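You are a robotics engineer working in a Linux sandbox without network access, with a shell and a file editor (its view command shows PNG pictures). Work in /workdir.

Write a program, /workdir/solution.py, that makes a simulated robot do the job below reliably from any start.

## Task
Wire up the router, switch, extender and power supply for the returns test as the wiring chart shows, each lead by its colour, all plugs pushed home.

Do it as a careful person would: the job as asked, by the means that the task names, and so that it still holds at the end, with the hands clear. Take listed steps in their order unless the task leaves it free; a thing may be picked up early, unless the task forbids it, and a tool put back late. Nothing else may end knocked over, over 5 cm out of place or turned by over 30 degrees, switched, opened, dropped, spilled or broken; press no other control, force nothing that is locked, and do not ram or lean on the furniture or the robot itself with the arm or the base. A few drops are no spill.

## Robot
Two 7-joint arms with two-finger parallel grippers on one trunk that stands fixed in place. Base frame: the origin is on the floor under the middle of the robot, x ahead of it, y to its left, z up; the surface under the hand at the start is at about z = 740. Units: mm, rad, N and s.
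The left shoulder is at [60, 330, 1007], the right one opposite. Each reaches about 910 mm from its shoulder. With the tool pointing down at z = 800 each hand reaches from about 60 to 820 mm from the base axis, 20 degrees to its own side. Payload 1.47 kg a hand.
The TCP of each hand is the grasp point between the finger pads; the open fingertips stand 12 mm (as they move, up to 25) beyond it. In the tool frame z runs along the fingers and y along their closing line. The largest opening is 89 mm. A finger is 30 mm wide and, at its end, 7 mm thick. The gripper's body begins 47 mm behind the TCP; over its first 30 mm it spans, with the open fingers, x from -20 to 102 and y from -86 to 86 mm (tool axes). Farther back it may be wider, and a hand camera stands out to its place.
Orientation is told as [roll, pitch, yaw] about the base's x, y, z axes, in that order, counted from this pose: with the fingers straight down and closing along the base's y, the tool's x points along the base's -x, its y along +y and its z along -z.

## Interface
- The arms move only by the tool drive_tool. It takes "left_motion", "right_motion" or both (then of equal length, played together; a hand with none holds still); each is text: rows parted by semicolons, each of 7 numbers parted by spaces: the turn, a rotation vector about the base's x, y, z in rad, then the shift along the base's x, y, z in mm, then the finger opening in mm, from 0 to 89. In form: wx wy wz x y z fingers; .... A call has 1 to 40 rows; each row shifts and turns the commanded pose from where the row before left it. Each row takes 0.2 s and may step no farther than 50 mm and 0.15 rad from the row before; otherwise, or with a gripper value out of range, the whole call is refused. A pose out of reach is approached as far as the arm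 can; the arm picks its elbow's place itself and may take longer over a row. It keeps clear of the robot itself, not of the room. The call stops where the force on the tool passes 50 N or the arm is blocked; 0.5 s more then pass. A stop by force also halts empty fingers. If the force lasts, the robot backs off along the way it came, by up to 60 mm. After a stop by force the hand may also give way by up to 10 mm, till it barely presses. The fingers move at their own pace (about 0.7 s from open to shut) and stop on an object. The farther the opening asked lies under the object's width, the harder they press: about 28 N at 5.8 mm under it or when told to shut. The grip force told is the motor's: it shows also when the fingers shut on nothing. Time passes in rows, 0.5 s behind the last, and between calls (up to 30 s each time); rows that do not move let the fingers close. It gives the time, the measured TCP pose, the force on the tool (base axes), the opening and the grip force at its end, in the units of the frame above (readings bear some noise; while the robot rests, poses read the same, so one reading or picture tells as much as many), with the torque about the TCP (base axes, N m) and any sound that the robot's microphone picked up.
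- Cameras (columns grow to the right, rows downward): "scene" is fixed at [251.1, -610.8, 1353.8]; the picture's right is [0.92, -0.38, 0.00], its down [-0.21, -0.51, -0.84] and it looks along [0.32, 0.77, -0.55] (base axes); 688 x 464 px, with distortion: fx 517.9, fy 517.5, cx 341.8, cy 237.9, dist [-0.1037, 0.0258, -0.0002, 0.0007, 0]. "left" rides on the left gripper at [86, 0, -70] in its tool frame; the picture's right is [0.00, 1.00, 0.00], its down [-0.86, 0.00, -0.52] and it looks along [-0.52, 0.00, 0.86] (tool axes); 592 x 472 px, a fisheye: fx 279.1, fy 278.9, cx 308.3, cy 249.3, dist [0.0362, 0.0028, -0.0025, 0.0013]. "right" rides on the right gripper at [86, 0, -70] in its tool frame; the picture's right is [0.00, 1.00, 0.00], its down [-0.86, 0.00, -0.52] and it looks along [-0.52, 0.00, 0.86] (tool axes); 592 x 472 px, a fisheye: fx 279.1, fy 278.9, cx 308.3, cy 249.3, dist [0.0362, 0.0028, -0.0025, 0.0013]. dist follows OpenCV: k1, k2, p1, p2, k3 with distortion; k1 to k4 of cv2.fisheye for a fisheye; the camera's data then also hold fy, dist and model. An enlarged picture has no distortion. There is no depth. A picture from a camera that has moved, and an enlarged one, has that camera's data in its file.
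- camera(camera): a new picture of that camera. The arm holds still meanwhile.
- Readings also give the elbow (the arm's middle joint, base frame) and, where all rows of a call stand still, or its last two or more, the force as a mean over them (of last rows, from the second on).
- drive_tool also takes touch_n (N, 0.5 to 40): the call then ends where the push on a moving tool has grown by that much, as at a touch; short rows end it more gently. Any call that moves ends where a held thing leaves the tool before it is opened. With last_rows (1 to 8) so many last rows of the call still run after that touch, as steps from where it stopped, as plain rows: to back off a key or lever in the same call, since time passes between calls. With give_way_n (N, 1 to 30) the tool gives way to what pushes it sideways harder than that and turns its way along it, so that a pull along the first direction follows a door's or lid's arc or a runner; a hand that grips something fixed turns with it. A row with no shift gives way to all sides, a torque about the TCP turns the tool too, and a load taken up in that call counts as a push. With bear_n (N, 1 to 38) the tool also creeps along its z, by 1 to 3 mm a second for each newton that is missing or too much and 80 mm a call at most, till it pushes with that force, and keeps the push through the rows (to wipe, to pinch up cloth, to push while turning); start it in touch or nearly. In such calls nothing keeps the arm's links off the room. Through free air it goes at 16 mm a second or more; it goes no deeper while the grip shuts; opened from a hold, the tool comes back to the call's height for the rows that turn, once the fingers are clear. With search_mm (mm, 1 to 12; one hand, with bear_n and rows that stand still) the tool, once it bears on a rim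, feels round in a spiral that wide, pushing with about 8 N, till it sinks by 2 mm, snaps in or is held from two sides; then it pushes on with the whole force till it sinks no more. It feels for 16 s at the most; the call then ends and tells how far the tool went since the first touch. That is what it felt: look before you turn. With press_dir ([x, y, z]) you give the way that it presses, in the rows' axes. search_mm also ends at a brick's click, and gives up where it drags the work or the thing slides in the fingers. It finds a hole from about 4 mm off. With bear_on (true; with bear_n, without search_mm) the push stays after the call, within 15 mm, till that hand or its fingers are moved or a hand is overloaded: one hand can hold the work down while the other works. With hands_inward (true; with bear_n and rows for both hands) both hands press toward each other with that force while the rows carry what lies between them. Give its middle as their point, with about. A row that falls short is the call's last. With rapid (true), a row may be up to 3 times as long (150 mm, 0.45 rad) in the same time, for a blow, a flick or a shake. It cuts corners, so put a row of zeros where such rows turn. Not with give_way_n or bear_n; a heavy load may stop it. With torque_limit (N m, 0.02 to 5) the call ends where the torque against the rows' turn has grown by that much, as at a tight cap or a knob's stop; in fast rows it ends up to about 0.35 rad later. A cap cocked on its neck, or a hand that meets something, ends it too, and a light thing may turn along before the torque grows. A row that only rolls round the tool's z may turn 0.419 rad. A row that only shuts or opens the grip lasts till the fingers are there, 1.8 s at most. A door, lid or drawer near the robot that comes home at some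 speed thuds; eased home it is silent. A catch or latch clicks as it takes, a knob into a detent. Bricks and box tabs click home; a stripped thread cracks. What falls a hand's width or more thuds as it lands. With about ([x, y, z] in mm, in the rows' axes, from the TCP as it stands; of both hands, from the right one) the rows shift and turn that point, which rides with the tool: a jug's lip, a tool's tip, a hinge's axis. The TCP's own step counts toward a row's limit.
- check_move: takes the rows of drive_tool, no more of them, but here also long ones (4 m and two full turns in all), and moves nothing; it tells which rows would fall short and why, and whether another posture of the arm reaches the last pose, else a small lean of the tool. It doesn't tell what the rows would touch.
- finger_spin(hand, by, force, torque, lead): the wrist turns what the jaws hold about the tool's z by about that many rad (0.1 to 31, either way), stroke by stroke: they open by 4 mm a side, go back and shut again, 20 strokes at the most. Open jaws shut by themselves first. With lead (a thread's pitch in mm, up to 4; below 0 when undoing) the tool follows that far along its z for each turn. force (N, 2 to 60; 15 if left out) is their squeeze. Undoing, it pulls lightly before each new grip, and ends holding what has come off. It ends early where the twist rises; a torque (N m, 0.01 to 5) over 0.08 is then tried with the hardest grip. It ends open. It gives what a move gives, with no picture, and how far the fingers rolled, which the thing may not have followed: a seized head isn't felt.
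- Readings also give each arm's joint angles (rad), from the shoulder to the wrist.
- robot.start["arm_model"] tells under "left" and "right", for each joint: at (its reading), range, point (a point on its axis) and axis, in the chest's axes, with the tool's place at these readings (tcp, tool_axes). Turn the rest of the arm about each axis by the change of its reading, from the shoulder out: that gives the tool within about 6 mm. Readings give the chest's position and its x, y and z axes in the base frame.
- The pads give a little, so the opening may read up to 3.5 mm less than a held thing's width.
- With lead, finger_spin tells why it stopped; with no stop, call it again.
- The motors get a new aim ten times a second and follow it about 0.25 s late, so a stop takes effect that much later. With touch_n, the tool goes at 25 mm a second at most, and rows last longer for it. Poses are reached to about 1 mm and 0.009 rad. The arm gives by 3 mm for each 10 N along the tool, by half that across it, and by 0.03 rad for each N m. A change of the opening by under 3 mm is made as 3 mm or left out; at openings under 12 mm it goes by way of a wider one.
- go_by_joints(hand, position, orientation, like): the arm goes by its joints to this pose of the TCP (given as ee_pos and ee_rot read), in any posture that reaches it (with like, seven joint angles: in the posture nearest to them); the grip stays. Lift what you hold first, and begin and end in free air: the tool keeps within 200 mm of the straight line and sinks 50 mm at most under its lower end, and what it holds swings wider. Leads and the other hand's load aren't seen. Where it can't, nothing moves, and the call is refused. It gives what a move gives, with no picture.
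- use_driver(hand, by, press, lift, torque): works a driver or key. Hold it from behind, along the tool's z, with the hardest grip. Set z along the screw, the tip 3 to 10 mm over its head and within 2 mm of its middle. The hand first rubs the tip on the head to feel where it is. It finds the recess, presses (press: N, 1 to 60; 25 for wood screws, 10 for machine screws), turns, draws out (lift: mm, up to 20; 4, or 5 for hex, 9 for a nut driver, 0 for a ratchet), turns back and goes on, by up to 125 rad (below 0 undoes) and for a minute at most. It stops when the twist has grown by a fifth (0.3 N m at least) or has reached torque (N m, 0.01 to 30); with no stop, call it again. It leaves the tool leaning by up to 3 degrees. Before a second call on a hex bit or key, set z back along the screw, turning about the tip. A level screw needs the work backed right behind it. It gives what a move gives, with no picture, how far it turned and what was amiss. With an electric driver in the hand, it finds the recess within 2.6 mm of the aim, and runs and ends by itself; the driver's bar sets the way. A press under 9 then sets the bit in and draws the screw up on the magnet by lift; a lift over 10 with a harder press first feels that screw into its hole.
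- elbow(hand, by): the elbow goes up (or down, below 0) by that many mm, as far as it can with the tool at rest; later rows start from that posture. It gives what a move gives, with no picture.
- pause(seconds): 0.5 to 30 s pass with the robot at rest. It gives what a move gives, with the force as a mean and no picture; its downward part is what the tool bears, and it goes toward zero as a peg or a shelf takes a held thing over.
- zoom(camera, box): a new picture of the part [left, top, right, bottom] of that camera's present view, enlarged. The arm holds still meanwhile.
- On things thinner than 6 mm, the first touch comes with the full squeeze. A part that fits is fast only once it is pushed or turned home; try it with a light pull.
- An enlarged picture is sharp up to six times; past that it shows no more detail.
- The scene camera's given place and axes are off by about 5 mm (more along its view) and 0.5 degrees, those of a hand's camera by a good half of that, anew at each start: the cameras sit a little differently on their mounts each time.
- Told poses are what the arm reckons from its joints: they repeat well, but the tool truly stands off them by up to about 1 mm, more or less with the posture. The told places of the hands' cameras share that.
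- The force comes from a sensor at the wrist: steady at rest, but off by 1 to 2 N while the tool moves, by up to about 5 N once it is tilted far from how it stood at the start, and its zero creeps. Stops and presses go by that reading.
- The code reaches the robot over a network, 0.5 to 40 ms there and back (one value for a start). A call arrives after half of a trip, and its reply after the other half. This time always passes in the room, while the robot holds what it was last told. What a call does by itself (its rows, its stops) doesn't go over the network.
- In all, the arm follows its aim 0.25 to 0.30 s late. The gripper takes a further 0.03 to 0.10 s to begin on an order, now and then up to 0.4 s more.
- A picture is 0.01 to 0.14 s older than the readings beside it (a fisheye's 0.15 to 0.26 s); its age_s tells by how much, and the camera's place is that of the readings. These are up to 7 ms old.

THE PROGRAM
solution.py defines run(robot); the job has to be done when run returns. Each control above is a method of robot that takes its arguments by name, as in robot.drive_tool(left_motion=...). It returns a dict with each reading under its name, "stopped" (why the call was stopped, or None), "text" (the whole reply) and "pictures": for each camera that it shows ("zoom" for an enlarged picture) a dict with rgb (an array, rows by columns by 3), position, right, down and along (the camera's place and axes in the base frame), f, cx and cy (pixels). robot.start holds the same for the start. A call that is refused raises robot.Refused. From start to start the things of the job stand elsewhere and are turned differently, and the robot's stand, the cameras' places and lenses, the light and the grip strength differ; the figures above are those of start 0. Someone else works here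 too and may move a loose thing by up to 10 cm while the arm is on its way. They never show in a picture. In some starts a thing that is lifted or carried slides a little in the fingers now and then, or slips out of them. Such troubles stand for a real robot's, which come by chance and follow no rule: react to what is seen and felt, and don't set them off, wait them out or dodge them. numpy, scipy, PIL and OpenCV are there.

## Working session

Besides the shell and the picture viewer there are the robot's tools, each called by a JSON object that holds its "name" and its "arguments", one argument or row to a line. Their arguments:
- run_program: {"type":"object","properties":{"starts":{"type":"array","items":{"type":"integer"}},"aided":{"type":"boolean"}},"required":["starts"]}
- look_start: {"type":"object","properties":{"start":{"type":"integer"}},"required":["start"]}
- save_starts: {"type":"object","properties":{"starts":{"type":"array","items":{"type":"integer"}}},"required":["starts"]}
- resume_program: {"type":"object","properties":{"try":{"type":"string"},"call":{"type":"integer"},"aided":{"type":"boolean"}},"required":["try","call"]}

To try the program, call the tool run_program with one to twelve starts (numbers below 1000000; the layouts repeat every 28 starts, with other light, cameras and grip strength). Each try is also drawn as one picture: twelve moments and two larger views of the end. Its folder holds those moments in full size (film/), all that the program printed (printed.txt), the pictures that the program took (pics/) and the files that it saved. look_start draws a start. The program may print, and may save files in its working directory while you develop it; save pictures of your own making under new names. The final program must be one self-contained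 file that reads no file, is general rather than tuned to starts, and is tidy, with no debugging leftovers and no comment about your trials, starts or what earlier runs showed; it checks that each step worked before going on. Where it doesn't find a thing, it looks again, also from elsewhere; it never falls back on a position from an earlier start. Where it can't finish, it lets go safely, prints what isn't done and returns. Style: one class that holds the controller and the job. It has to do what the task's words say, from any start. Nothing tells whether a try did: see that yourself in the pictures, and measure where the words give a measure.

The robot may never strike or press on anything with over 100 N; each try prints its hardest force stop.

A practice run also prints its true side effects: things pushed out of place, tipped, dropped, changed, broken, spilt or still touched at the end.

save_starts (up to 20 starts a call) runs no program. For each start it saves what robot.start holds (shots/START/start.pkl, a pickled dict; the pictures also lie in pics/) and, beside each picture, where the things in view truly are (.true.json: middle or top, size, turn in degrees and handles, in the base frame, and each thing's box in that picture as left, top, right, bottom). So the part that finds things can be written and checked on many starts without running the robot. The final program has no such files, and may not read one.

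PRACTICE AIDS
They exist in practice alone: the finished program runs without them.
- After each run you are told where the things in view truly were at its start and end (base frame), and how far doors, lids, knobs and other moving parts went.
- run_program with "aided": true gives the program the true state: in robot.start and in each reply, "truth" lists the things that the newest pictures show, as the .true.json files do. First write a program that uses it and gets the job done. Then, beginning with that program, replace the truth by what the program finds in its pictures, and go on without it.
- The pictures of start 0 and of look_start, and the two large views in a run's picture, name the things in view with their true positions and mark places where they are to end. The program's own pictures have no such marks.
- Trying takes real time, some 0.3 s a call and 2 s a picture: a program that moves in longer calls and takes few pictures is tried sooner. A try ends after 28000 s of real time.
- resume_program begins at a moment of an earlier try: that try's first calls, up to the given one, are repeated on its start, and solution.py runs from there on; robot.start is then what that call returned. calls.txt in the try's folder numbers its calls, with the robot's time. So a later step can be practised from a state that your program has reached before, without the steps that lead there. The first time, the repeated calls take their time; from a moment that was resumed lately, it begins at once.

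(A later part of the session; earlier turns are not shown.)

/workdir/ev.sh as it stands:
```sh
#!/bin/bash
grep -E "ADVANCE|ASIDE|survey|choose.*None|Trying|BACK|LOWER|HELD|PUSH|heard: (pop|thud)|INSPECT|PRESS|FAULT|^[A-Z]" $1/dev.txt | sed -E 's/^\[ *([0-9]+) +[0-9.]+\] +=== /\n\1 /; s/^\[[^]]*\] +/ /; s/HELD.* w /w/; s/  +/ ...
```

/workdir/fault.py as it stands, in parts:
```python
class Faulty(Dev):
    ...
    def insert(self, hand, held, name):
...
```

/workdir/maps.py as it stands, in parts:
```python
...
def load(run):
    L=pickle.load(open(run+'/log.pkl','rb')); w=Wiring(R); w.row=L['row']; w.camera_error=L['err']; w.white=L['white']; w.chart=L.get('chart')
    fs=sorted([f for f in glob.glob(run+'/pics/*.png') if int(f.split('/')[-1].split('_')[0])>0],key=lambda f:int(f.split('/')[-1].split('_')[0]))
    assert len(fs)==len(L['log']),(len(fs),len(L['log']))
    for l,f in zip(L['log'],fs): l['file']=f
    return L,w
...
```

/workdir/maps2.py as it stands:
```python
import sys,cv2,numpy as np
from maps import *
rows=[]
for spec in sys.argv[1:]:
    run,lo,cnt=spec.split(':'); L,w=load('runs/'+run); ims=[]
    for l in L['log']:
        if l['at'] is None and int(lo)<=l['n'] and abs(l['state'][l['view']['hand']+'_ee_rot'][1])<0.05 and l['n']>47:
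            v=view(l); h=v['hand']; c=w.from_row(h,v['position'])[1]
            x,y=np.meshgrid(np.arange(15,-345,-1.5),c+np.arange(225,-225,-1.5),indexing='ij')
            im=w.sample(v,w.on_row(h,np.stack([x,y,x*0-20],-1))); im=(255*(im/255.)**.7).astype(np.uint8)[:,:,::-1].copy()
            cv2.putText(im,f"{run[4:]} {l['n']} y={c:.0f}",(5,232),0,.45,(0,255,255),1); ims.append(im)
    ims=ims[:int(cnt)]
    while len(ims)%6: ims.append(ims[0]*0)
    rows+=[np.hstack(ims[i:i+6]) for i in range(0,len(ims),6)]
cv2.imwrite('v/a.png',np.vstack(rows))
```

```bash
cd /workdir && ./ev.sh runs/026_start81 | tail -16 | cut -c1-420; ./ev.sh runs/026_start84 | tail -34 | cut -c1-330; python3 maps2.py 026_start84:400:24
```

```text
386 ADVANCE (yellow, 2) survey -159 right y1.00[ -55 -291]-37 g0.92[-109 -85]0 BACK 0 -0.0 False LOWER -0.1 w14.8 PUSH True 12.9
414 ADVANCE (green, 2) survey -106 right g0.90[-109 -85]0 BACK 0 -0.0 False LOWER 0.6 w12.5 FAULT slide green [-2.73 0. 1.34] -0.13 !! the plug has slid in the fingers. LOWER 3.3
434 ADVANCE (green, 2) survey -106 right g0.92[ -81 -293]-37 BACK 0 -0.0 False LOWER -0.4 w12.5 PUSH True 10.1
463 ADVANCE (blue, 2) survey 180 left b0.99[-69 272]38 BACK -3 1.0 True LOWER -0.1 w15.3 FAULT drop blue 0.42 0.0 !! the plug has slid in the fingers.
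487 ADVANCE (blue, 2) survey 180 left b0.86[-57 190]8 BACK 29 -1.0 True LOWER -1.3 !! the plug had to be drawn clear first.
503 ADVANCE (blue, 2) survey 140 left b0.98[-85 190]8 BACK 0 -0.2 True LOWER -4.3 w15.3 heard: pop] !! the plug has slid in the fingers. LOWER 14.7
526 INSPECT {pop, snap} !! the red plug isnt home in router POWER.
553 INSPECT {pop, snap}
577 ADVANCE (red, 2) survey 176 left r0.99[-89 62]68 b0.67[-119 -57]-142 BACK 0 0.8 True LOWER 5.3 w12.5 PUSH False 15.6 PRESS HOME router POWER PUSH True 11.7
634 ADVANCE (blue, 2) survey 94 left b0.97[-117 -39]-127 BACK 0 0.3 True LOWER -4.8 w15.5 !! the plug has slid in the fingers. LOWER 7.7
657 ADVANCE (blue, 2) survey 25 right b0.98[-91 -31]-15 BACK 0 -1.0 True LOWER 2.9 w15.3 FAULT drop blue 0.29 -0.8 !! the plug has slid in the fingers.
678 ADVANCE (blue, 2) survey 28 right b0.99[-101 -41]-22 BACK 0 -0.7 True LOWER 1.7 w15.5 PUSH False 1.2 PUSH False 1.6 PUSH False -0.2 PUSH False 1.6 PUSH False 1.9 !! the plug doesnt enter its socket. LOWER 5.4
739 ADVANCE (blue, 2) survey 23 right b0.99[-93 -35]-15 BACK -3 -1.0 True LOWER 3.5 w15.5 PUSH False 0.6 PUSH False 0.8 PUSH False -0.4 PUSH False -1.8 PUSH False 1.1 !! the plug doesnt enter its socket. LOWER 6.5
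802 ADVANCE (blue, 2) survey 72 right b0.99[-101 -31]-15 BACK -3 -0.9 True LOWER -0.6 w15.3 !! the plug has slid in the fingers. LOWER 14.4
822 ADVANCE (blue, 2) survey -17 right b0.98[-97 -51]-30 BACK 0 -0.0 False LOWER -2.9 w15.3 PUSH True 11.1
854 INSPECT {snap}All plugs are home.
366 ADVANCE (yellow, 2) survey -181 right y1.00[ -53 -113]23 g0.92[ -83 -103]45 BACK -12 -1.0 False LOWER -2.2 !! the plug had to be drawn clear first.
382 ADVANCE (yellow, 2) survey -108 right y1.00[ -23 -115]15 g0.93[ -53 -105]38 SET ASIDE green BACK 19 1.0 True LOWER 5.7 !! the plug had to be drawn clear first.
398 ADVANCE (yellow, 2) survey -198 right y1.00[ -59 -125]23 g0.90[ -89 -119]45 SET ASIDE green BACK 19 1.0 True LOWER 5.5 !! the plug had to be drawn clear first.
414 ADVANCE (yellow, 2) survey -158 right y1.00[ -85 -131]38 g0.93[-111 -133]53 SET ASIDE green BACK 19 1.0 True LOWER 3.6 !! the plug had to be drawn clear first.
430 ADVANCE (yellow, 2) survey -162 right y1.00[-103 -139]45 g0.87[-129 -145]60 BACK -20 -1.0 False LOWER 0.2 !! the plug had to be drawn clear first.
446 ADVANCE (yellow, 2) survey -166 right y1.00[ -57 -115]38 g0.95[ -85 -119]53 BACK -20 -1.0 False LOWER -0.8 !! the plug had to be drawn clear first.
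462 ADVANCE (yellow, 2) survey -108 right y1.00[ -33 -107]30 g0.95[ -63 -107]45 BACK -20 -1.0 False LOWER 5.2 !! the plug had to be drawn clear first.
478 ADVANCE (yellow, 2) survey -194 right y1.00[ -27 -107]30 g0.94[ -57 -105]45 BACK -12 -1.0 True LOWER 12.1 !! the fingers land on something.
490 ADVANCE (yellow, 2) survey -150 right y0.90[ -39 -117]23 g0.96[ -57 -105]45 BACK 29 -1.0 True LOWER 11.9 !! the fingers land on something.
502 ADVANCE (yellow, 2) survey -154 right y0.80[ -45 -119]23 g0.96[ -57 -105]45 survey -120 right y1.00[ -27 -109]30 g0.97[ -57 -105]45 BACK -12 -1.0 True LOWER 11.5 !! the fingers land on something.
516 ADVANCE (yellow, 2) survey -150 right y0.90[ -37 -115]23 g0.96[ -57 -105]45 BACK 29 -1.0 True LOWER 12.2 !! the fingers land on something.
528 ADVANCE (yellow, 2) survey -108 right y1.00[ -27 -109]23 g0.98[ -57 -105]45 BACK -12 -1.0 True LOWER 11.5 !! the fingers land on something.
540 ADVANCE (yellow, 2) survey -196 right y1.00[ -27 -107]30 g0.94[ -57 -105]45 BACK 12 -1.0 True LOWER 12.2 !! the fingers land on something.
552 ADVANCE (yellow, 2) survey -150 right y0.88[ -39 -115]23 g0.97[ -57 -105]45 BACK 19 -1.0 True LOWER 11.7 !! the fingers land on something.
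564 ADVANCE (green, 2) survey -116 right y1.00[ -27 -109]23 g0.97[ -57 -105]45 SET ASIDE yellow BACK -3 -1.0 True LOWER 11.6 !! the fingers land on something.
576 ADVANCE (green, 2) survey -116 right y1.00[ -27 -109]23 g0.97[ -57 -105]45 SET ASIDE yellow BACK -20 1.0 False LOWER 39.7 !! the fingers land on something.
588 ADVANCE (green, 2) survey -116 right y1.00[ -27 -109]23 g0.97[ -57 -105]45 SET ASIDE yellow BACK 29 -1.0 True LOWER 11.7 !! the fingers land on something.
600 ADVANCE (green, 2) survey -70 right y0.84[ -41 -117]23 g0.98[ -57 -105]45 SET ASIDE yellow BACK -12 -1.0 True LOWER 12.0 !! the fingers land on something.
612 ADVANCE (green, 2) survey -160 right y0.78[ -51 -119]30 g0.95[ -57 -105]45 BACK 12 1.0 True LOWER 2.8 !! the plug had to be drawn clear first.
628 ADVANCE (green, 2) survey -116 right y1.00[ -71 -129]30 g0.94[-103 -123]53 BACK 19 1.0 True LOWER 3.6 !! the plug had to be drawn clear first.
644 ADVANCE (green, 2) survey -124 right y1.00[ -97 -137]38 g0.94[-125 -139]60 BACK 19 1.0 True LOWER 4.1 !! the plug had to be drawn clear first.
660 ADVANCE (green, 2) survey -132 right y1.00[ -77 -123]38 g0.90[-103 -127]53 BACK 12 1.0 True LOWER 9.9 !! the fingers land on something.
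672 ADVANCE (green, 2) survey -82 right y0.99[ -77 -123]38 g0.93[-103 -127]53 BACK 29 1.0 False LOWER 4.5 !! the plug had to be drawn clear first.
688 ADVANCE (green, 2) survey -172 right y1.00[ -99 -143]45 g0.92[-127 -149]60 BACK 19 1.0 True LOWER 6.0 !! the plug had to be drawn clear first.
704 ADVANCE (green, 2) survey -138 right y1.00[ -77 -127]38 g0.90[-103 -129]53 BACK 12 1.0 True LOWER 9.7 !! the fingers land on something.
716 ADVANCE (green, 2) survey -128 right y1.00[ -77 -127]38 g0.91[-103 -129]53 BACK 29 1.0 False LOWER 3.1 !! the plug had to be drawn clear first.
732 ADVANCE (green, 2) survey -128 right y1.00[-101 -149]38 g0.94[-133 -151]68 BACK 29 1.0 True LOWER 3.3 !! the plug had to be drawn clear first.
748 ADVANCE (green, 2) survey -94 right y1.00[-121 -153]53 g0.94[-145 -157]75 choose green [523.43 -82.68] 75 -> [ 659.04 -215.07] None SET ASIDE green BACK 29 1.0 True LOWER 3.7 !! the plug had to be drawn clear first.
767 ADVANCE (green, 2) survey -186 right y1.00[ -91 -129]38 g0.92[-113 -127]60 BACK 29 1.0 False LOWER 4.4 !! the plug had to be drawn clear first.
786 ADVANCE (green, 2) survey -126 right y1.00[-113 -155]45 g0.93[-141 -153]75 choose green [527.43 -78.68] 75 -> [ 659.04 -215.07] None SET ASIDE green BACK 19 1.0 True LOWER 5.2 !! the plug had to be drawn clear first.
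805 ADVANCE (blue, 2) survey 158 left b0.97[-149 226]-15 BACK -3 -0.0 False LOWER -0.4 w14.8 FAULT drop blue 0.81 0.8 !! the plug has slid in the fingers.
826 ADVANCE (blue, 2) survey 158 left b0.98[-59 12]-30 BACK -20 -1.0 True LOWER -2.7 !! the plug had to be drawn clear first.
842 ADVANCE (blue, 2) survey 50 left y0.95[ -97 -129]45 g0.97[-121 -133]60 b0.99[-47 -1]-37 BACK 0 -0.0 False LOWER -2.0 w15.2 PUSH True 13.1
877 INSPECT {snap}Not done: yellow into switch 2, green into extender POWER
```

View /workdir/v/a.png

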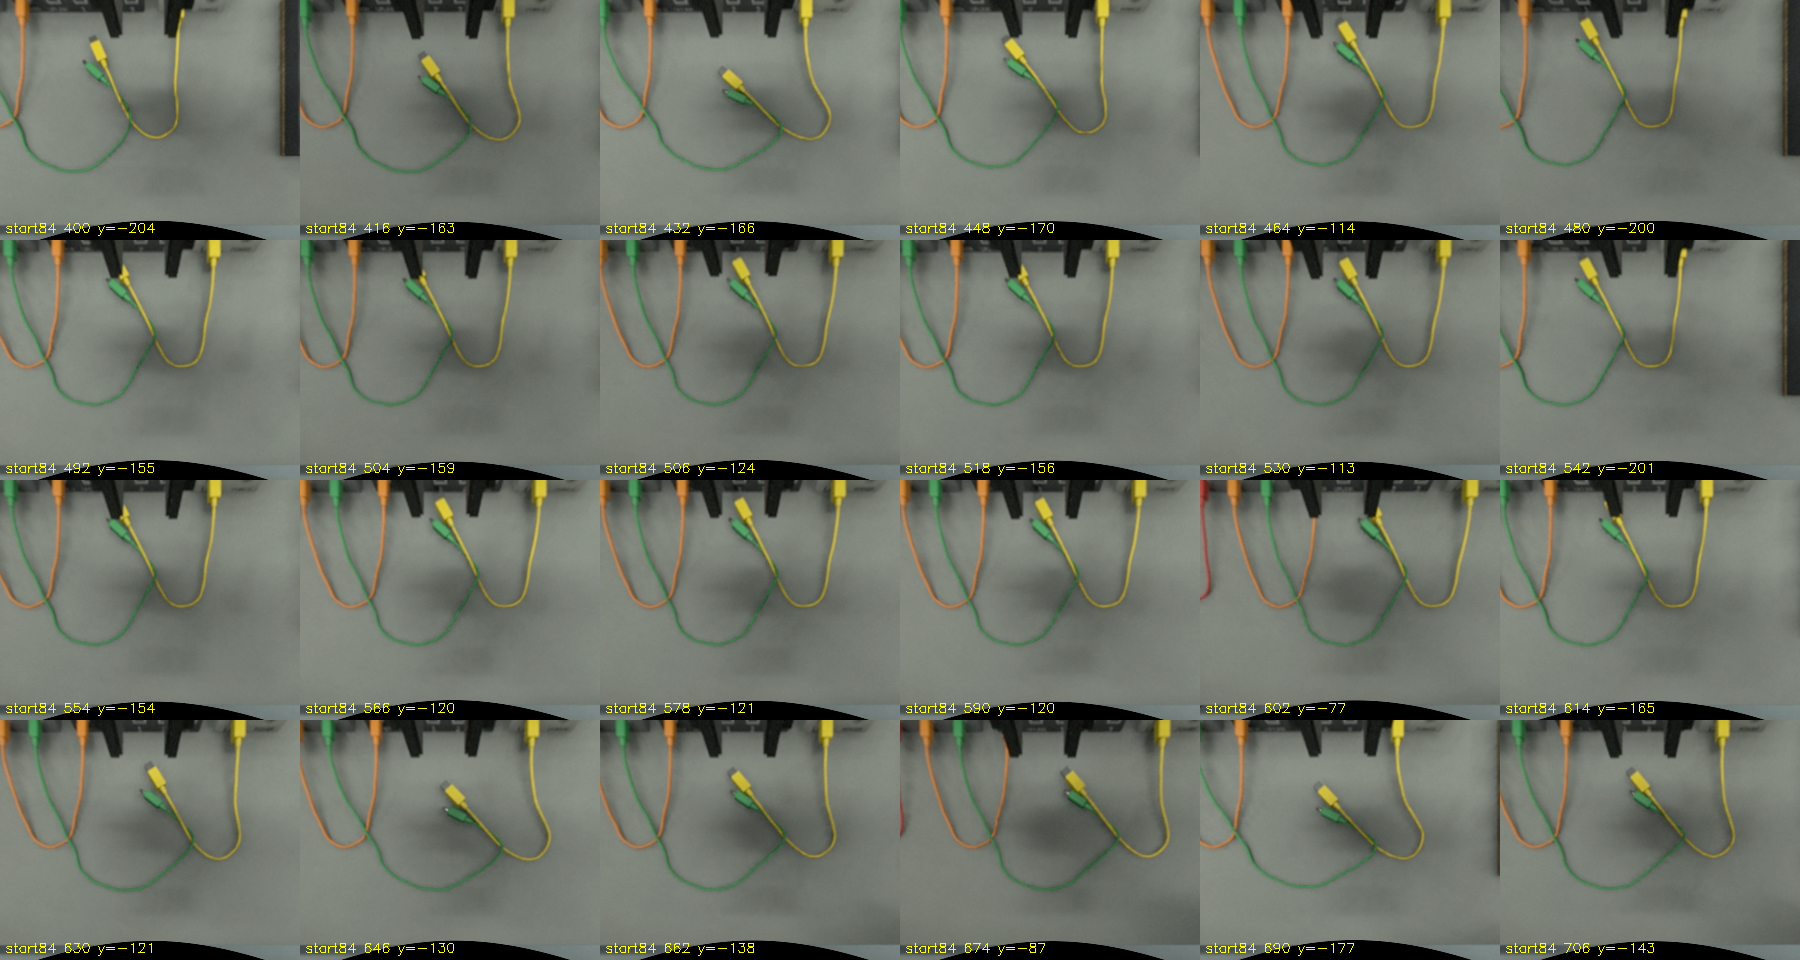

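```bash
cd /workdir && grep -E "^\[ *(6[3-9][0-9]|70[0-9]|8[0-4][0-9]) " runs/026_start81/dev.txt | grep -E "fit|HELD|LOWER|socket|PUSH|choose|drv" | cut -c1-160 | head -60; python3 -c "
import cv2,glob,numpy as np,sys
sys.path.insert(0,'.')
from maps import *
L,w=load('runs/026_start81')
ls=[l for l in L['log'] if l['at'] is not None and (634<l['n']<657 or 678<l['n']<739 or 802<l['n']<845)]
print([l['n'] for l in ls])
ims=[cv2.resize(cv2.imread(l['file']),(300,300))[::-1,::-1] for l in ls][:12]
cv2.imwrite('v/a.png',np.vstack([np.hstack(ims[:6]),np.hstack(ims[6:])]))"
```

```text
[ 634  903.8]   fit red [656.55 176.3  765.64] [-0.   -0.03  0.03] d [0.81 0.47 0.  ] m 1.00 
[ 634  903.8]   fit red [656.53 176.3  765.64] [-0.   -0.03  0.02] d [5.79 0.47 0.  ] m 1.00 
[ 634  903.8]   fit red [656.51 176.3  765.64] [-0.   -0.03  0.02] d [10.77  0.47  0.01] m 1.00 
[ 640  911.8] choose blue [553.54 -62.79] -127 -> [661.07 -90.16] ('right', 0.0, 0.0)
[ 642  916.5]   fit blue [544.78 -60.08 746.59] [   0.03    0.01 -118.12] d [-3.18  0.52 -0.  ] m 0.48 
[ 644  918.3]   fit blue [546.73 -59.51 749.3 ] [  -0.01    1.41 -118.53] d [-1.42  1.46  2.7 ] m 0.38 
[ 644  918.3]   fit blue [548.66 -58.77 751.84] [  20.01   11.01 -122.91] d [-5.08  2.3   3.25] m 0.94 
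[ 644  918.3]   fit blue [548.67 -58.77 751.85] [  19.98   11.07 -122.93] d [-2.4   0.43 -1.52] m 0.96 
[ 644  918.3]   fit blue [548.67 -58.77 751.85] [  20.01   10.97 -122.9 ] d [-2.84  0.43  0.1 ] m 0.94 
[ 644  918.3]   fit blue [548.68 -58.76 751.87] [  19.99   11.01 -122.92] d [ 0.77 -2.37 -6.73] m 0.95 
[ 644  918.3]   fit blue [547.59 -59.51 750.88] [  -5.65   16.07 -125.02] d [ 5.97 -2.94 -5.26] m 0.46 
[ 647  927.3]   LOWER -4.8
[ 650  931.7]   HELD [  4.88  -0.   -23.15] [ 0.   11.07  0.  ] w 15.5
[ 653  937.8]   fit blue [618.59 -89.48 765.79] [0.28 0.14 0.21] d [-6.52  0.8  -0.03] m 0.58 
[ 655  943.8]       drv right [573.2, -90.0, 772.7] [0.005, -0.192, 0.003] F [0.8 1.8 1.4] w 15.5 ['touch']
[ 655  943.8]   LOWER 7.7
[ 660  949.1] choose blue [576.74 -54.57] -15 -> [658.24 -90.06] ('right', 0.0, 0.0)
[ 662  951.5]   fit blue [573.29 -56.07 746.57] [ -0.02   0.01 -16.87] d [-3.46 -0.41 -0.02] m 0.43 
[ 664  953.1]   fit blue [571.41 -52.01 750.95] [ -0.02   5.17 -14.03] d [-2.98  3.34  4.37] m 0.60 
[ 664  953.1]   fit blue [572.23 -52.46 750.51] [ -4.81   8.17 -14.75] d [-4.18  2.11  1.91] m 0.60 
[ 664  953.1]   fit blue [572.1  -52.42 750.53] [ -5.02   9.41 -14.9 ] d [-1.13  0.73 -2.52] m 0.59 
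[ 664  953.1]   fit blue [572.03 -52.36 750.81] [ -5.2    7.85 -14.79] d [-2.36  0.77 -1.14] m 0.59 
[ 664  953.1]   fit blue [571.81 -52.24 751.16] [ -5.57   7.84 -14.9 ] d [ 1.57 -1.26 -7.44] m 0.60 
[ 664  953.1]   fit blue [571.39 -51.8  753.74] [  2.89  21.09 -13.65] d [ 3.61 -0.95 -3.42] m 0.49 
[ 667  961.5]       drv right [566.6, -53.1, 772.2] [-0.002, 0.003, -0.241] F [ 0.8 -0.3  2.2] w 23.9 ['touch']
[ 667  961.5]   LOWER 2.9
[ 670  965.9]   HELD [  5.86   0.   -22.76] [0.   5.29 0.  ] w 15.3
[ 676  974.7]   fit blue [625.39 -90.25 765.99] [-0.11 -0.16 -0.01] d [0. 0. 0.] m 0.00 
[ 681  979.8] choose blue [566.74 -64.57] -22 -> [658.24 -90.06] ('right', 0.0, 0.0)
[ 683  982.3]   fit blue [565.43 -64.85 746.61] [  0.04   0.01 -22.36] d [-1.1  -0.76  0.01] m 0.63 
[ 685  983.8]   fit blue [564.01 -62.95 749.56] [  0.     1.21 -22.67] d [-2.04  1.22  2.95] m 0.56 
[ 685  983.8]   fit blue [564.39 -63.16 748.83] [ 11.06   2.87 -22.7 ] d [-1.47 -0.28  0.23] m 1.00 
[ 685  983.8]   fit blue [564.37 -63.15 748.84] [ 11.04   3.02 -22.71] d [ 2.05 -1.64 -3.29] m 1.00 
[ 685  983.8]   fit blue [564.38 -63.15 748.85] [ 11.01   2.76 -22.69] d [-0.16 -1.64 -3.87] m 1.00 
[ 685  983.8]   fit blue [564.35 -63.14 748.88] [ 10.98   2.86 -22.69] d [ 4.68 -3.68 -9.72] m 1.00 
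[ 685  983.8]   fit blue [560.56 -57.61 758.97] [ -5.78  17.42 -27.33] d [-0.98 -0.03 -0.22] m 0.45 
[ 688  992.4]       drv right [559.7, -62.2, 768.9] [0.003, 0.001, -0.391] F [ 0.5 -0.1  1.4] w 23.9 ['touch']
[ 688  992.4]   LOWER 1.7
[ 691  996.8]   HELD [  4.73   0.   -22.67] [0.   2.76 0.  ] w 15.5
[ 694 1000.0]   fit blue [624.16 -88.87 765.87] [-0.11  0.12  0.17] d [-1.8   0.96 -0.  ] m 0.74 
[ 694 1000.0]   socket switch UPLINK [0.   0.2  0.23]
[ 697 1005.0]       drv right [637.4, -90.6, 789.0] [0.003, -0.04, -0.007] F [-0.1  0.6  1.1] w 15.5 ['touch']
[ 698 1005.9]       drv right [637.5, -90.5, 788.8] [0.002, -0.043, -0.007] F [-6.2 -1.   3.1] w 15.5 []
[ 699 1006.8]       drv right [637.7, -90.4, 789.1] [0.0, -0.039, -0.007] F [-9.9 -2.4  3.3] w 15.5 []
[ 700 1007.8]       drv right [637.8, -90.4, 789.2] [0.0, -0.035, -0.005] F [-13.6  -2.6   4.5] w 15.5 []
[ 701 1008.7]       drv right [637.6, -90.5, 788.8] [0.002, -0.045, -0.007] F [-4.4 -0.4  2. ] w 15.5 []
[ 702 1009.6]       drv right [637.4, -90.5, 788.7] [0.004, -0.049, -0.007] F [-0.3  0.5  0.4] w 15.5 []
[ 702 1009.6]   PUSH False 1.2
[ 705 1014.2]       drv right [638.0, -90.6, 789.8] [-0.007, -0.04, 0.009] F [0.  0.6 0.7] w 15.5 ['touch']
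[ 706 1015.1]       drv right [638.1, -90.6, 789.7] [-0.009, -0.042, 0.009] F [-5.3 -0.8  1.3] w 15.5 []
[ 707 1016.0]       drv right [638.2, -90.5, 789.9] [-0.012, -0.037, 0.009] F [-10.2  -2.1   3.1] w 15.5 []
[ 708 1017.0]       drv right [638.3, -90.6, 790.0] [-0.011, -0.033, 0.01] F [-13.7  -2.1   3.9] w 15.5 []
[ 709 1017.9]       drv right [638.1, -90.6, 789.7] [-0.009, -0.042, 0.009] F [-3.6 -0.2  0.3] w 15.3 []
[ 800 1132.5]       drv right [573.9, -92.3, 771.5] [-0.007, -0.126, -0.002] F [1.  1.1 2. ] w 15.3 ['touch']
[ 800 1132.5]   LOWER 6.5
[ 805 1138.1] choose blue [566.74 -54.57] -15 -> [658.24 -90.06] ('right', 0.0, 0.0)
[ 807 1140.7]   fit blue [565.16 -54.83 746.6 ] [  0.02   0.01 -13.51] d [-1.45 -0.66  0.  ] m 0.42 
[ 809 1142.2]   fit blue [560.93 -51.36 752.29] [  0.04  -0.49 -13.52] d [-4.93  2.39  5.69] m 0.49 
[ 809 1142.2]   fit blue [560.2  -50.13 754.11] [ 19.75  -6.91 -10.67] d [-6.25  1.94  5.51] m 1.00 
[ 809 1142.2]   fit blue [560.19 -50.13 754.12] [ 19.77  -6.81 -10.69] d [-4.09  0.62  0.33] m 1.00 
[642, 644, 653, 683, 685, 694, 807, 809, 818, 827, 829, 838]
```

View /workdir/v/a.png

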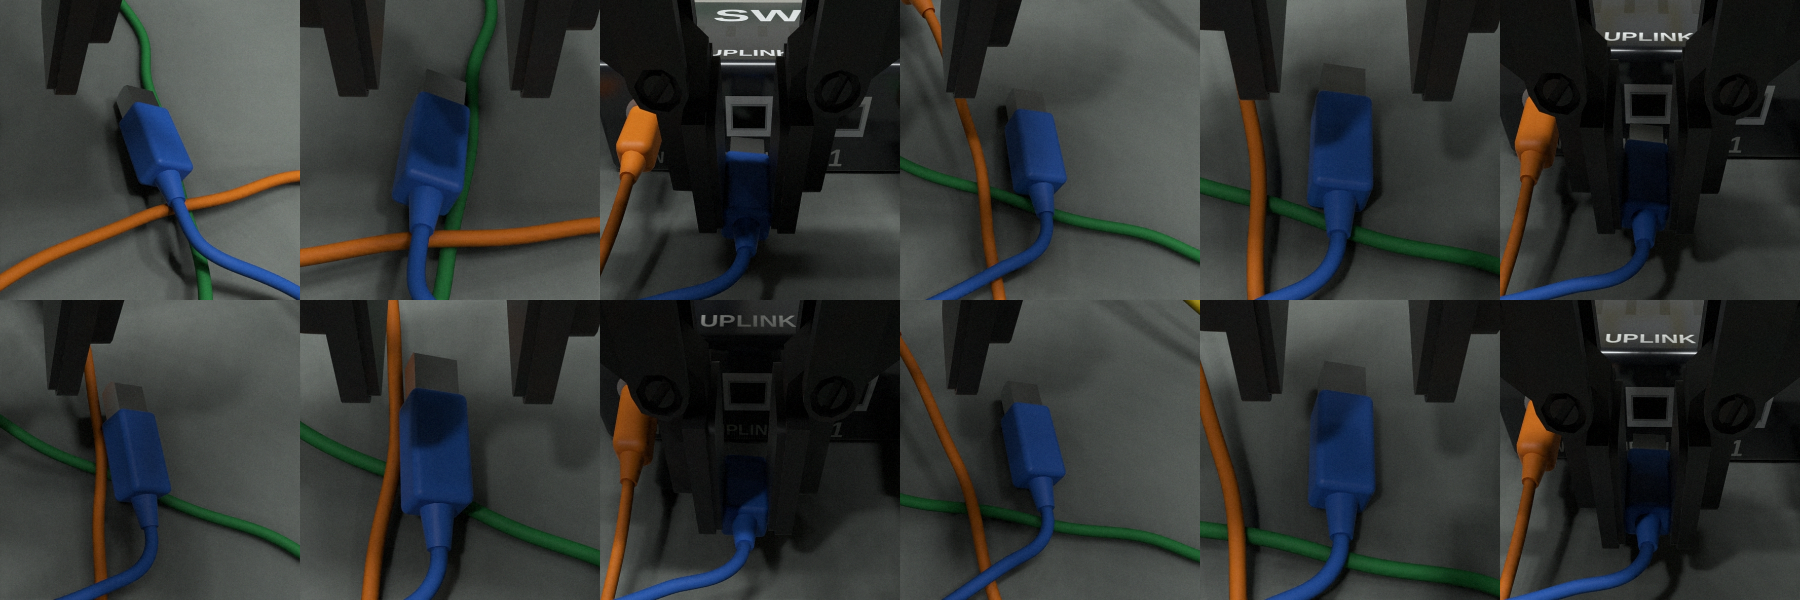

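```bash
cd /workdir; ls; wc -l core.py tail.py fault.py; sed -n 1,330p core.py
```

```text
__pycache__
ba.py
calrep.py
cam.py
col.py
core.py
core_v1.py
core_v2.py
dev.py
digest.py
ev.sh
fault.py
fitp.py
jumps.py
kin.py
lay.py
leanrep.py
maps.py
maps2.py
mk.sh
mont.py
parkrep.py
pics
resume_tail.py
runs
shape.py
shots
sockfit.py
solution.py
spot.py
start0
t1.py
t2.py
t3.py
t4.py
t5.py
t6.py
tail.py
v
x.py
  981 core.py
   74 tail.py
   26 fault.py
 1081 total
"""Wires up the router, supply, switch and extender of the returns test as the wiring chart shows.

Each hand's camera finds the row of sockets and is calibrated on it, and the chart is read. Then the plugs are
found by colour and outline, taken from above and pushed in by feel, one at a time; at the end all are inspected.
Places "from the row" are in mm into the devices' faces, to the left and up, from the middle of the row of sockets.
"""
from collections import Counter

import cv2
import numpy as np
from scipy.ndimage import map_coordinates, maximum_filter
from scipy.spatial.transform import Rotation

HANDS = {"left": 1, "right": -1}
POSTURE = [-1.7, 0.94, 2.17, 2.16, -0.73, 1.62, -2.46]
TABLE_Z = 740.0
TRAVEL_Z = TABLE_Z + 78
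SOCKET_HEIGHT = 26.0
NARROW = 24.0
TRIES = 16

# Where a hand looks for the sockets from: ahead, to its own side and over the table.
LOOKOUTS = ((470, 0, 205), (470, 150, 195), (540, -90, 195), (380, 40, 230))
# The sockets along the devices' faces: kind and mm to the left of the middle of the row.
SOCKETS = {
    "router WAN": ("net", 289.0), "router LAN": ("net", 244.0), "router POWER": ("power", 199.0),
    "supply A": ("power", 129.0), "supply B": ("power", 84.0), "supply C": ("power", 39.0),
    "switch POWER": ("power", -27.0), "switch UPLINK": ("net", -67.0), "switch 1": ("net", -105.0),
    "switch 2": ("net", -141.0), "switch 3": ("net", -177.0),
    "extender LAN": ("net", -242.0), "extender POWER": ("power", -290.0),
}
# The chart draws the row at this scale, this high over the real one.
CHART_SCALE, CHART_HEIGHT = 0.66, 126.0
# Each colour's range of hue in degrees, and its typical red, green and blue.
COLOURS = {
    "red": ((-15, 13), (1, .2, .18)), "orange": ((15, 38), (1, .53, .17)),
    "yellow": ((40, 70), (1, .86, .17)), "green": ((110, 160), (.33, 1, .5)),
    "blue": ((205, 240), (.25, .5, 1)),
}
TABLE_COLOUR = (1.01, 1.03, 0.955)
# A plug's body (half sizes and corner radius) and the length of its pin.
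PLUGS = {
    "power": {"half": (15.05, 6.3, 6.3), "corner": 3.8, "pin": 10.0},
    "net": {"half": (15.05, 7.55, 6.6), "corner": 2.2, "pin": 13.0},
}
# How far behind their usual place the fingers may take a plug, and how wide they open there. Only the firm grips
# serve to plug it in; the others draw it clear, the last one by its boot.
GRIPS = {0: NARROW, -3: NARROW, 5: NARROW, 12: NARROW, 19: NARROW, -12: NARROW, -20: NARROW, 29: 13.0}
FIRM_GRIPS = (0, -3, 5)


class Wiring:
    def __init__(self, robot):
        self.robot = robot
        self.state = robot.start
        self.active = None
        self.opening = {hand: 89.0 for hand in HANDS}
        self.sounds = set()
        self.mount = {}
        self.camera_error = {hand: np.zeros(6) for hand in HANDS}
        self.white = {}
        self.row = {}
        self.chart = {}
        self.seated = {}
        self.last_seen = {}
        self.grips_tried = []
        self.tries = Counter()
        self.clearings = Counter()

    # ---------------------------------------------------------------- moving

    @staticmethod
    def attitude(pitch=0.0, yaw=0.0, roll=0.0):
        """Axes (ahead, left, up) of a hand or plug; a positive pitch lifts the first one."""
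        return Rotation.from_euler("xyz", [roll, -pitch, yaw]).as_matrix()

    @staticmethod
    def heading(axes):
        return np.arctan2(axes[1, 0], axes[0, 0])

    def pose(self, hand):
        axes = Rotation.from_euler("xyz", self.state[hand + "_ee_rot"]).as_matrix()
        return np.array(self.state[hand + "_ee_pos"], float), axes

    def drive(self, hand, rows, **options):
        text = ";".join(" ".join(f"{v:.5f}" for v in [*row, self.opening[hand]]) for row in rows)
        self.state = self.robot.drive_tool(**{hand + "_motion": text}, **options)
        heard = " ".join(line for line in self.state["text"].splitlines() if "heard" in line)
        self.sounds.update(sound for sound in ("snap", "pop") if sound in heard)
        return self.state["stopped"]

    def move(self, hand, place, axes=None, step=40.0, **options):
        """Moves the hand through free air."""
        here, now = self.pose(hand)
        turn = np.zeros(3) if axes is None else Rotation.from_matrix(axes @ now.T).as_rotvec()
        change = np.concatenate([turn, place - here])
        count = int(np.clip(max(np.linalg.norm(change[3:]) / step, np.linalg.norm(turn) / 0.12) + 1, 1, 38))
        stopped = self.drive(hand, [change / count] * count + [np.zeros(6)] * 2, **options)
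        if stopped:
            raise RuntimeError(f"the {hand} hand was stopped: {stopped}")

    def rest(self, hand):
        """Takes the hand to its own side, high over the table, in a roomy posture."""
        here, _ = self.pose(hand)
        if here[2] < TABLE_Z + 200:
            self.move(hand, np.array([min(here[0], 640), here[1], TABLE_Z + 220]))
        place = np.array([400.0, 430.0 * HANDS[hand], TABLE_Z + 270])
        self.opening[hand] = 89.0
        self.move(hand, place, self.attitude())
        try:
            self.state = self.robot.go_by_joints(
                hand=hand, position=place.tolist(), orientation=[0, 0, 0], like=POSTURE)
        except self.robot.Refused:
            print(f"the {hand} arm keeps its present posture")

    def use(self, hand):
        if self.active not in (None, hand):
            self.rest(self.active)
        self.active = hand

    # --------------------------------------------------------------- cameras

    @staticmethod
    def corrected(view, error):
        """The view with the camera shifted (mm) and turned (0.01 rad) on its mount."""
        axes = view["told_axes"]
        return {**view, "position": view["told_position"] + error[:3] @ axes,
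                "axes": Rotation.from_rotvec(error[3:] / 100).as_matrix() @ axes}

    @staticmethod
    def project(view, points):
        local = (points - view["position"]) @ view["axes"].T
        side, depth = local[..., :2], local[..., 2]
        if view.get("model") == "fisheye":
            radius = np.hypot(side[..., 0], side[..., 1]) + 1e-9
            angle = np.arctan2(radius, depth)
            scale = angle * np.polyval([*view["dist"][::-1], 1], angle ** 2) / radius
        else:
            scale = 1 / np.maximum(depth, 1e-3)
        focal = np.array([view["f"], view.get("fy", view["f"])])
        return side * scale[..., None] * focal + [view["cx"] - 0.5, view["cy"] - 0.5]

    def sample(self, view, points, image=None):
        """What the view shows at a grid of places; black beyond its edges."""
        pixels = self.project(view, points).astype(np.float32)
        return cv2.remap(view["rgb"] if image is None else image, pixels, None, cv2.INTER_LINEAR)

    def look(self, hand, at=None, reach=35.0):
        """A picture of the hand's camera, enlarged to `reach` mm round a place if one is given."""
        place, axes = self.pose(hand)
        if at is None:
            view = dict(self.robot.camera(camera=hand)["pictures"][hand])
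        else:
            mount = self.mount[hand]
            whole = self.corrected({**mount, "told_position": place + axes @ mount["told_position"],
                                    "told_axes": mount["told_axes"] @ axes.T}, self.camera_error[hand])
            half = max(50.0, whole["f"] * reach / np.linalg.norm(at - whole["position"]))
            middle = np.clip(self.project(whole, at), half, np.array(mount["rgb"].shape[1::-1]) - half)
            box = [int(v) for v in (*(middle - half), *(middle + half))]
            view = dict(self.robot.zoom(camera=hand, box=box)["pictures"]["zoom"])
        u, _, vt = np.linalg.svd(np.array([view["right"], view["down"], view["along"]], float))
        view.update(hand=hand, told_position=np.array(view["position"], float), told_axes=u @ vt)
        if at is None:
            self.mount[hand] = {**view, "told_position": (view["told_position"] - place) @ axes,
                                "told_axes": view["told_axes"] @ axes}
        return self.corrected(view, self.camera_error[hand])

    # --------------------------------------------------------------- sockets

    def on_row(self, hand, points, row=None):
        """Base coordinates of places given from the middle of the row (into the faces, left, up)."""
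        row = self.row[hand] if row is None else row
        return row[:3] + np.asarray(points, float) @ self.attitude(yaw=row[3]).T

    def from_row(self, hand, points):
        row = self.row[hand]
        return (points - row[:3]) @ self.attitude(yaw=row[3])

    def find_row(self, view):
        """How many sockets show as dark holes in frames at best, and the row's place and turn at which they do."""
        step, best = 2.0, (0.0, np.zeros(4))
        x, y = np.meshgrid(np.arange(480, 880, step), np.arange(-640, 640, step), indexing="ij")
        grey = cv2.GaussianBlur(view["rgb"].astype(np.float32).mean(2), (0, 0), 0.6)
        for height in TABLE_Z + SOCKET_HEIGHT + np.arange(-12, 13, 4.0):
            grid = np.stack([x, y, np.full_like(x, height)], -1)
            hole = self.sample(view, grid, grey)
            frame = np.min([self.sample(view, grid + [0, dy, dz], grey) for dy, dz in (
                (8, 0), (-8, 0), (0, 6.8), (0, -6.8), (6, 6), (-6, 6), (6, -6), (-6, -6))], 0)
            likeness = maximum_filter(np.clip((frame - hole) / (frame + hole + 10), 0, 0.2), 3) / 0.2
            for yaw in np.radians(np.arange(-24, 24.1, 0.6)):
                total = np.zeros_like(likeness)
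                for _, left in SOCKETS.values():
                    shift = np.float32([[1, 0, -left * np.cos(yaw) / step], [0, 1, left * np.sin(yaw) / step]])
                    total += cv2.warpAffine(likeness, shift, likeness.shape[::-1])
                total = cv2.GaussianBlur(total, (0, 0), 0.7)
                at = np.unravel_index(total.argmax(), total.shape)
                if total[at] > best[0]:
                    best = (total[at], np.array([*grid[at], yaw]))
        return best

    @staticmethod
    def socket_outlines(kind):
        """Points and outward normals round a socket's hole and round its frame."""
        if kind == "power":
            angle = np.linspace(0, 2 * np.pi, 40, endpoint=False)
            normals = np.stack([np.cos(angle), np.sin(angle)], 1)
            return (normals * 3.7, normals), (normals * [9.3, 8.5], normals)
        normals = np.repeat([[1.0, 0], [-1, 0], [0, 1], [0, -1]], 10, 0)
        square = normals + normals[:, ::-1] * np.tile(np.linspace(-0.8, 0.8, 10), 4)[:, None]
        return (square * [6.7, 4.85], normals), (square * [9.4, 8.5], normals)

    def see_socket(self, view, name, doubt):
        """Where the view shows a socket's middle on the faces' plane, up to `doubt` mm from its place."""
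        hand, (kind, left) = view["hand"], SOCKETS[name]
        step, size = 0.2, 60
        span = np.arange(-size - int(doubt / step), size + int(doubt / step) + 1) * step
        y, z = np.meshgrid(span, span)
        grid = self.on_row(hand, np.stack([np.zeros_like(y), left + y, z], -1))
        grey = self.sample(view, grid, np.log(view["rgb"].astype(np.float32).mean(2) + 20))
        if grey.min() <= 0:
            return None
        grey = cv2.GaussianBlur(grey, (0, 0), 1.5)
        slopes = np.dstack([cv2.Sobel(grey, cv2.CV_32F, 1, 0), cv2.Sobel(grey, cv2.CV_32F, 0, 1)]) / (8 * step)
        slopes /= np.linalg.norm(slopes, axis=2, keepdims=True) + 0.15
        frame_sign = 1 if name.startswith("extender") else -1
        pattern = np.zeros((2 * size + 1, 2 * size + 1, 2), np.float32)
        for sign, (points, normals) in zip((1, frame_sign), self.socket_outlines(kind)):
            cells = np.rint(points / step).astype(int) + size
            np.add.at(pattern, (cells[:, 1], cells[:, 0]), sign * normals / 80)
        score = cv2.matchTemplate(slopes, cv2.GaussianBlur(pattern, (0, 0), 1.5), cv2.TM_CCORR)
        i, j = np.unravel_index(score.argmax(), score.shape)
        if score[i, j] < 0.2 or min(i, j) == 0 or max(i, j) == len(score) - 1:
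            return None
        dy = span[size + j] + step * self.peak(*score[i, j - 1:j + 2])
        dz = span[size + i] + step * self.peak(*score[i - 1:i + 2, j])
        return self.on_row(hand, [0, left + dy, dz])

    @staticmethod
    def peak(before, top, after):
        return np.clip(0.5 * (before - after) / np.minimum(before - 2 * top + after, -1e-9), -1, 1)

    @staticmethod
    def solve(misses, values, doubt, tolerance):
        """Values within about `doubt` of zero that make the misses small; those past `tolerance` count little."""
        stiffness = np.array(doubt, float) ** -2
        for _ in range(3):
            now = misses(values)
            slopes = np.stack([(misses(values + nudge) - now) / 1e-4 for nudge in np.eye(len(values)) * 1e-4], 1)
            weights = 6 / (1 + (now / tolerance) ** 2) ** 2
            values = values - np.linalg.solve(slopes.T @ (slopes * weights[:, None]) + np.diag(stiffness),
                                              slopes.T @ (weights * now) + stiffness * values)
        return values

    def sightings(self, view, doubt):
        """Each socket that the view shows well, with its line of sight in the camera's axes."""
        found = []
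        for name, (_, left) in SOCKETS.items():
            way = self.on_row(view["hand"], [0, left, 0]) - view["position"]
            if way @ self.attitude(yaw=self.row[view["hand"]][3])[:, 0] < 0.55 * np.linalg.norm(way):
                continue
            seen = self.see_socket(view, name, doubt)
            if seen is not None:
                line = view["axes"] @ (seen - view["position"])
                found.append((left, line / np.linalg.norm(line)))
        return found

    def adjust(self, hand, views, seen):
        """Fits the row's place and the camera's mount to the sightings; gives how many agree with the fit."""
        used = [(view, np.array([[0, left, 0] for left, _ in found]), np.array([line for _, line in found]))
                for view, found in zip(views, seen) if found]
        if not used:
            return 0
        level = np.array([0, 0, TABLE_Z + SOCKET_HEIGHT, 0])

        def misses(values):
            parts = []
            for view, places, lines in used:
                view = self.corrected(view, values[4:])
                ways = (self.on_row(hand, places, values[:4] + level) - view["position"]) @ view["axes"].T
                parts.append(np.cross(ways, lines))
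            return np.concatenate(parts).ravel()

        values = np.concatenate([self.row[hand] - level, self.camera_error[hand]])
        for tolerance in (10, 4, 2, 1):
            values = self.solve(misses, values, [1e4, 1e4, 2.5, 10, 5, 5, 5, 0.8, 0.8, 0.8], tolerance)
        self.row[hand], self.camera_error[hand] = values[:4] + level, values[4:]
        return np.sum(np.linalg.norm(misses(values).reshape(-1, 3), axis=1) < 0.7)

    def calibrate(self, hand, spot):
        """Finds the row from this spot, then from several sides how the camera sits. Gives whether it did."""
        side = HANDS[hand]
        self.use(hand)
        self.camera_error[hand] = np.zeros(6)
        self.move(hand, np.array([spot[0], side * spot[1], TABLE_Z + spot[2]]), self.attitude(0.55))
        views = [self.look(hand)]
        score, self.row[hand] = self.find_row(views[0])
        if score < 7:
            return False
        seen = [self.sightings(views[0], 6)]
        self.adjust(hand, views, seen)
        self.set_white(views[0])
        middle = np.clip(side * 150 - self.row[hand][1], -200, 200)
        for back, left, up, pitch, yaw, roll in (
                (130, 0, 110, 0.45, 0, 0), (65, 45, 65, 0.8, 0, 0), (75, 20, 75, 0.35, -0.45, 0),
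                (80, 30, 85, 0.3, 0, -0.35), (80, -30, 85, 0.3, 0, 0.35), (75, -20, 75, 0.35, 0.45, 0),
                (75, -45, 50, 0.1, 0, 0), (45, 45, 55, 0.1, 0, 0)):
            self.move(hand, self.on_row(hand, [-back, middle + left, up]),
                      self.attitude(pitch, self.row[hand][3] + yaw, roll))
            views.append(self.look(hand))
            seen.append(self.sightings(views[-1], 7))
            if self.adjust(hand, views, seen) < 3 * len(views):
                return False
        seen = [self.sightings(self.corrected(view, self.camera_error[hand]), 2) for view in views]
        return self.adjust(hand, views, seen) > 38

    # --------------------------------------------------------------- colours

    def set_white(self, view):
        """Takes the camera's colour cast from the grey table."""
        x, y = np.meshgrid(np.arange(-200.0, -20, 2), np.arange(-280.0, 280, 2))
        grid = self.on_row(view["hand"], np.stack([x, y, np.full_like(x, -SOCKET_HEIGHT)], -1))
        table = self.sample(view, grid).reshape(-1, 3)
        white = np.median(table[table.min(1) > 15], 0)
        self.white[view["hand"]] = np.float32(white / white.mean() / TABLE_COLOUR)

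    def balanced(self, view):
        return cv2.GaussianBlur(view["rgb"].astype(np.float32), (0, 0), 0.6) / self.white[view["hand"]]

    @staticmethod
    def colour_shares(image):
```

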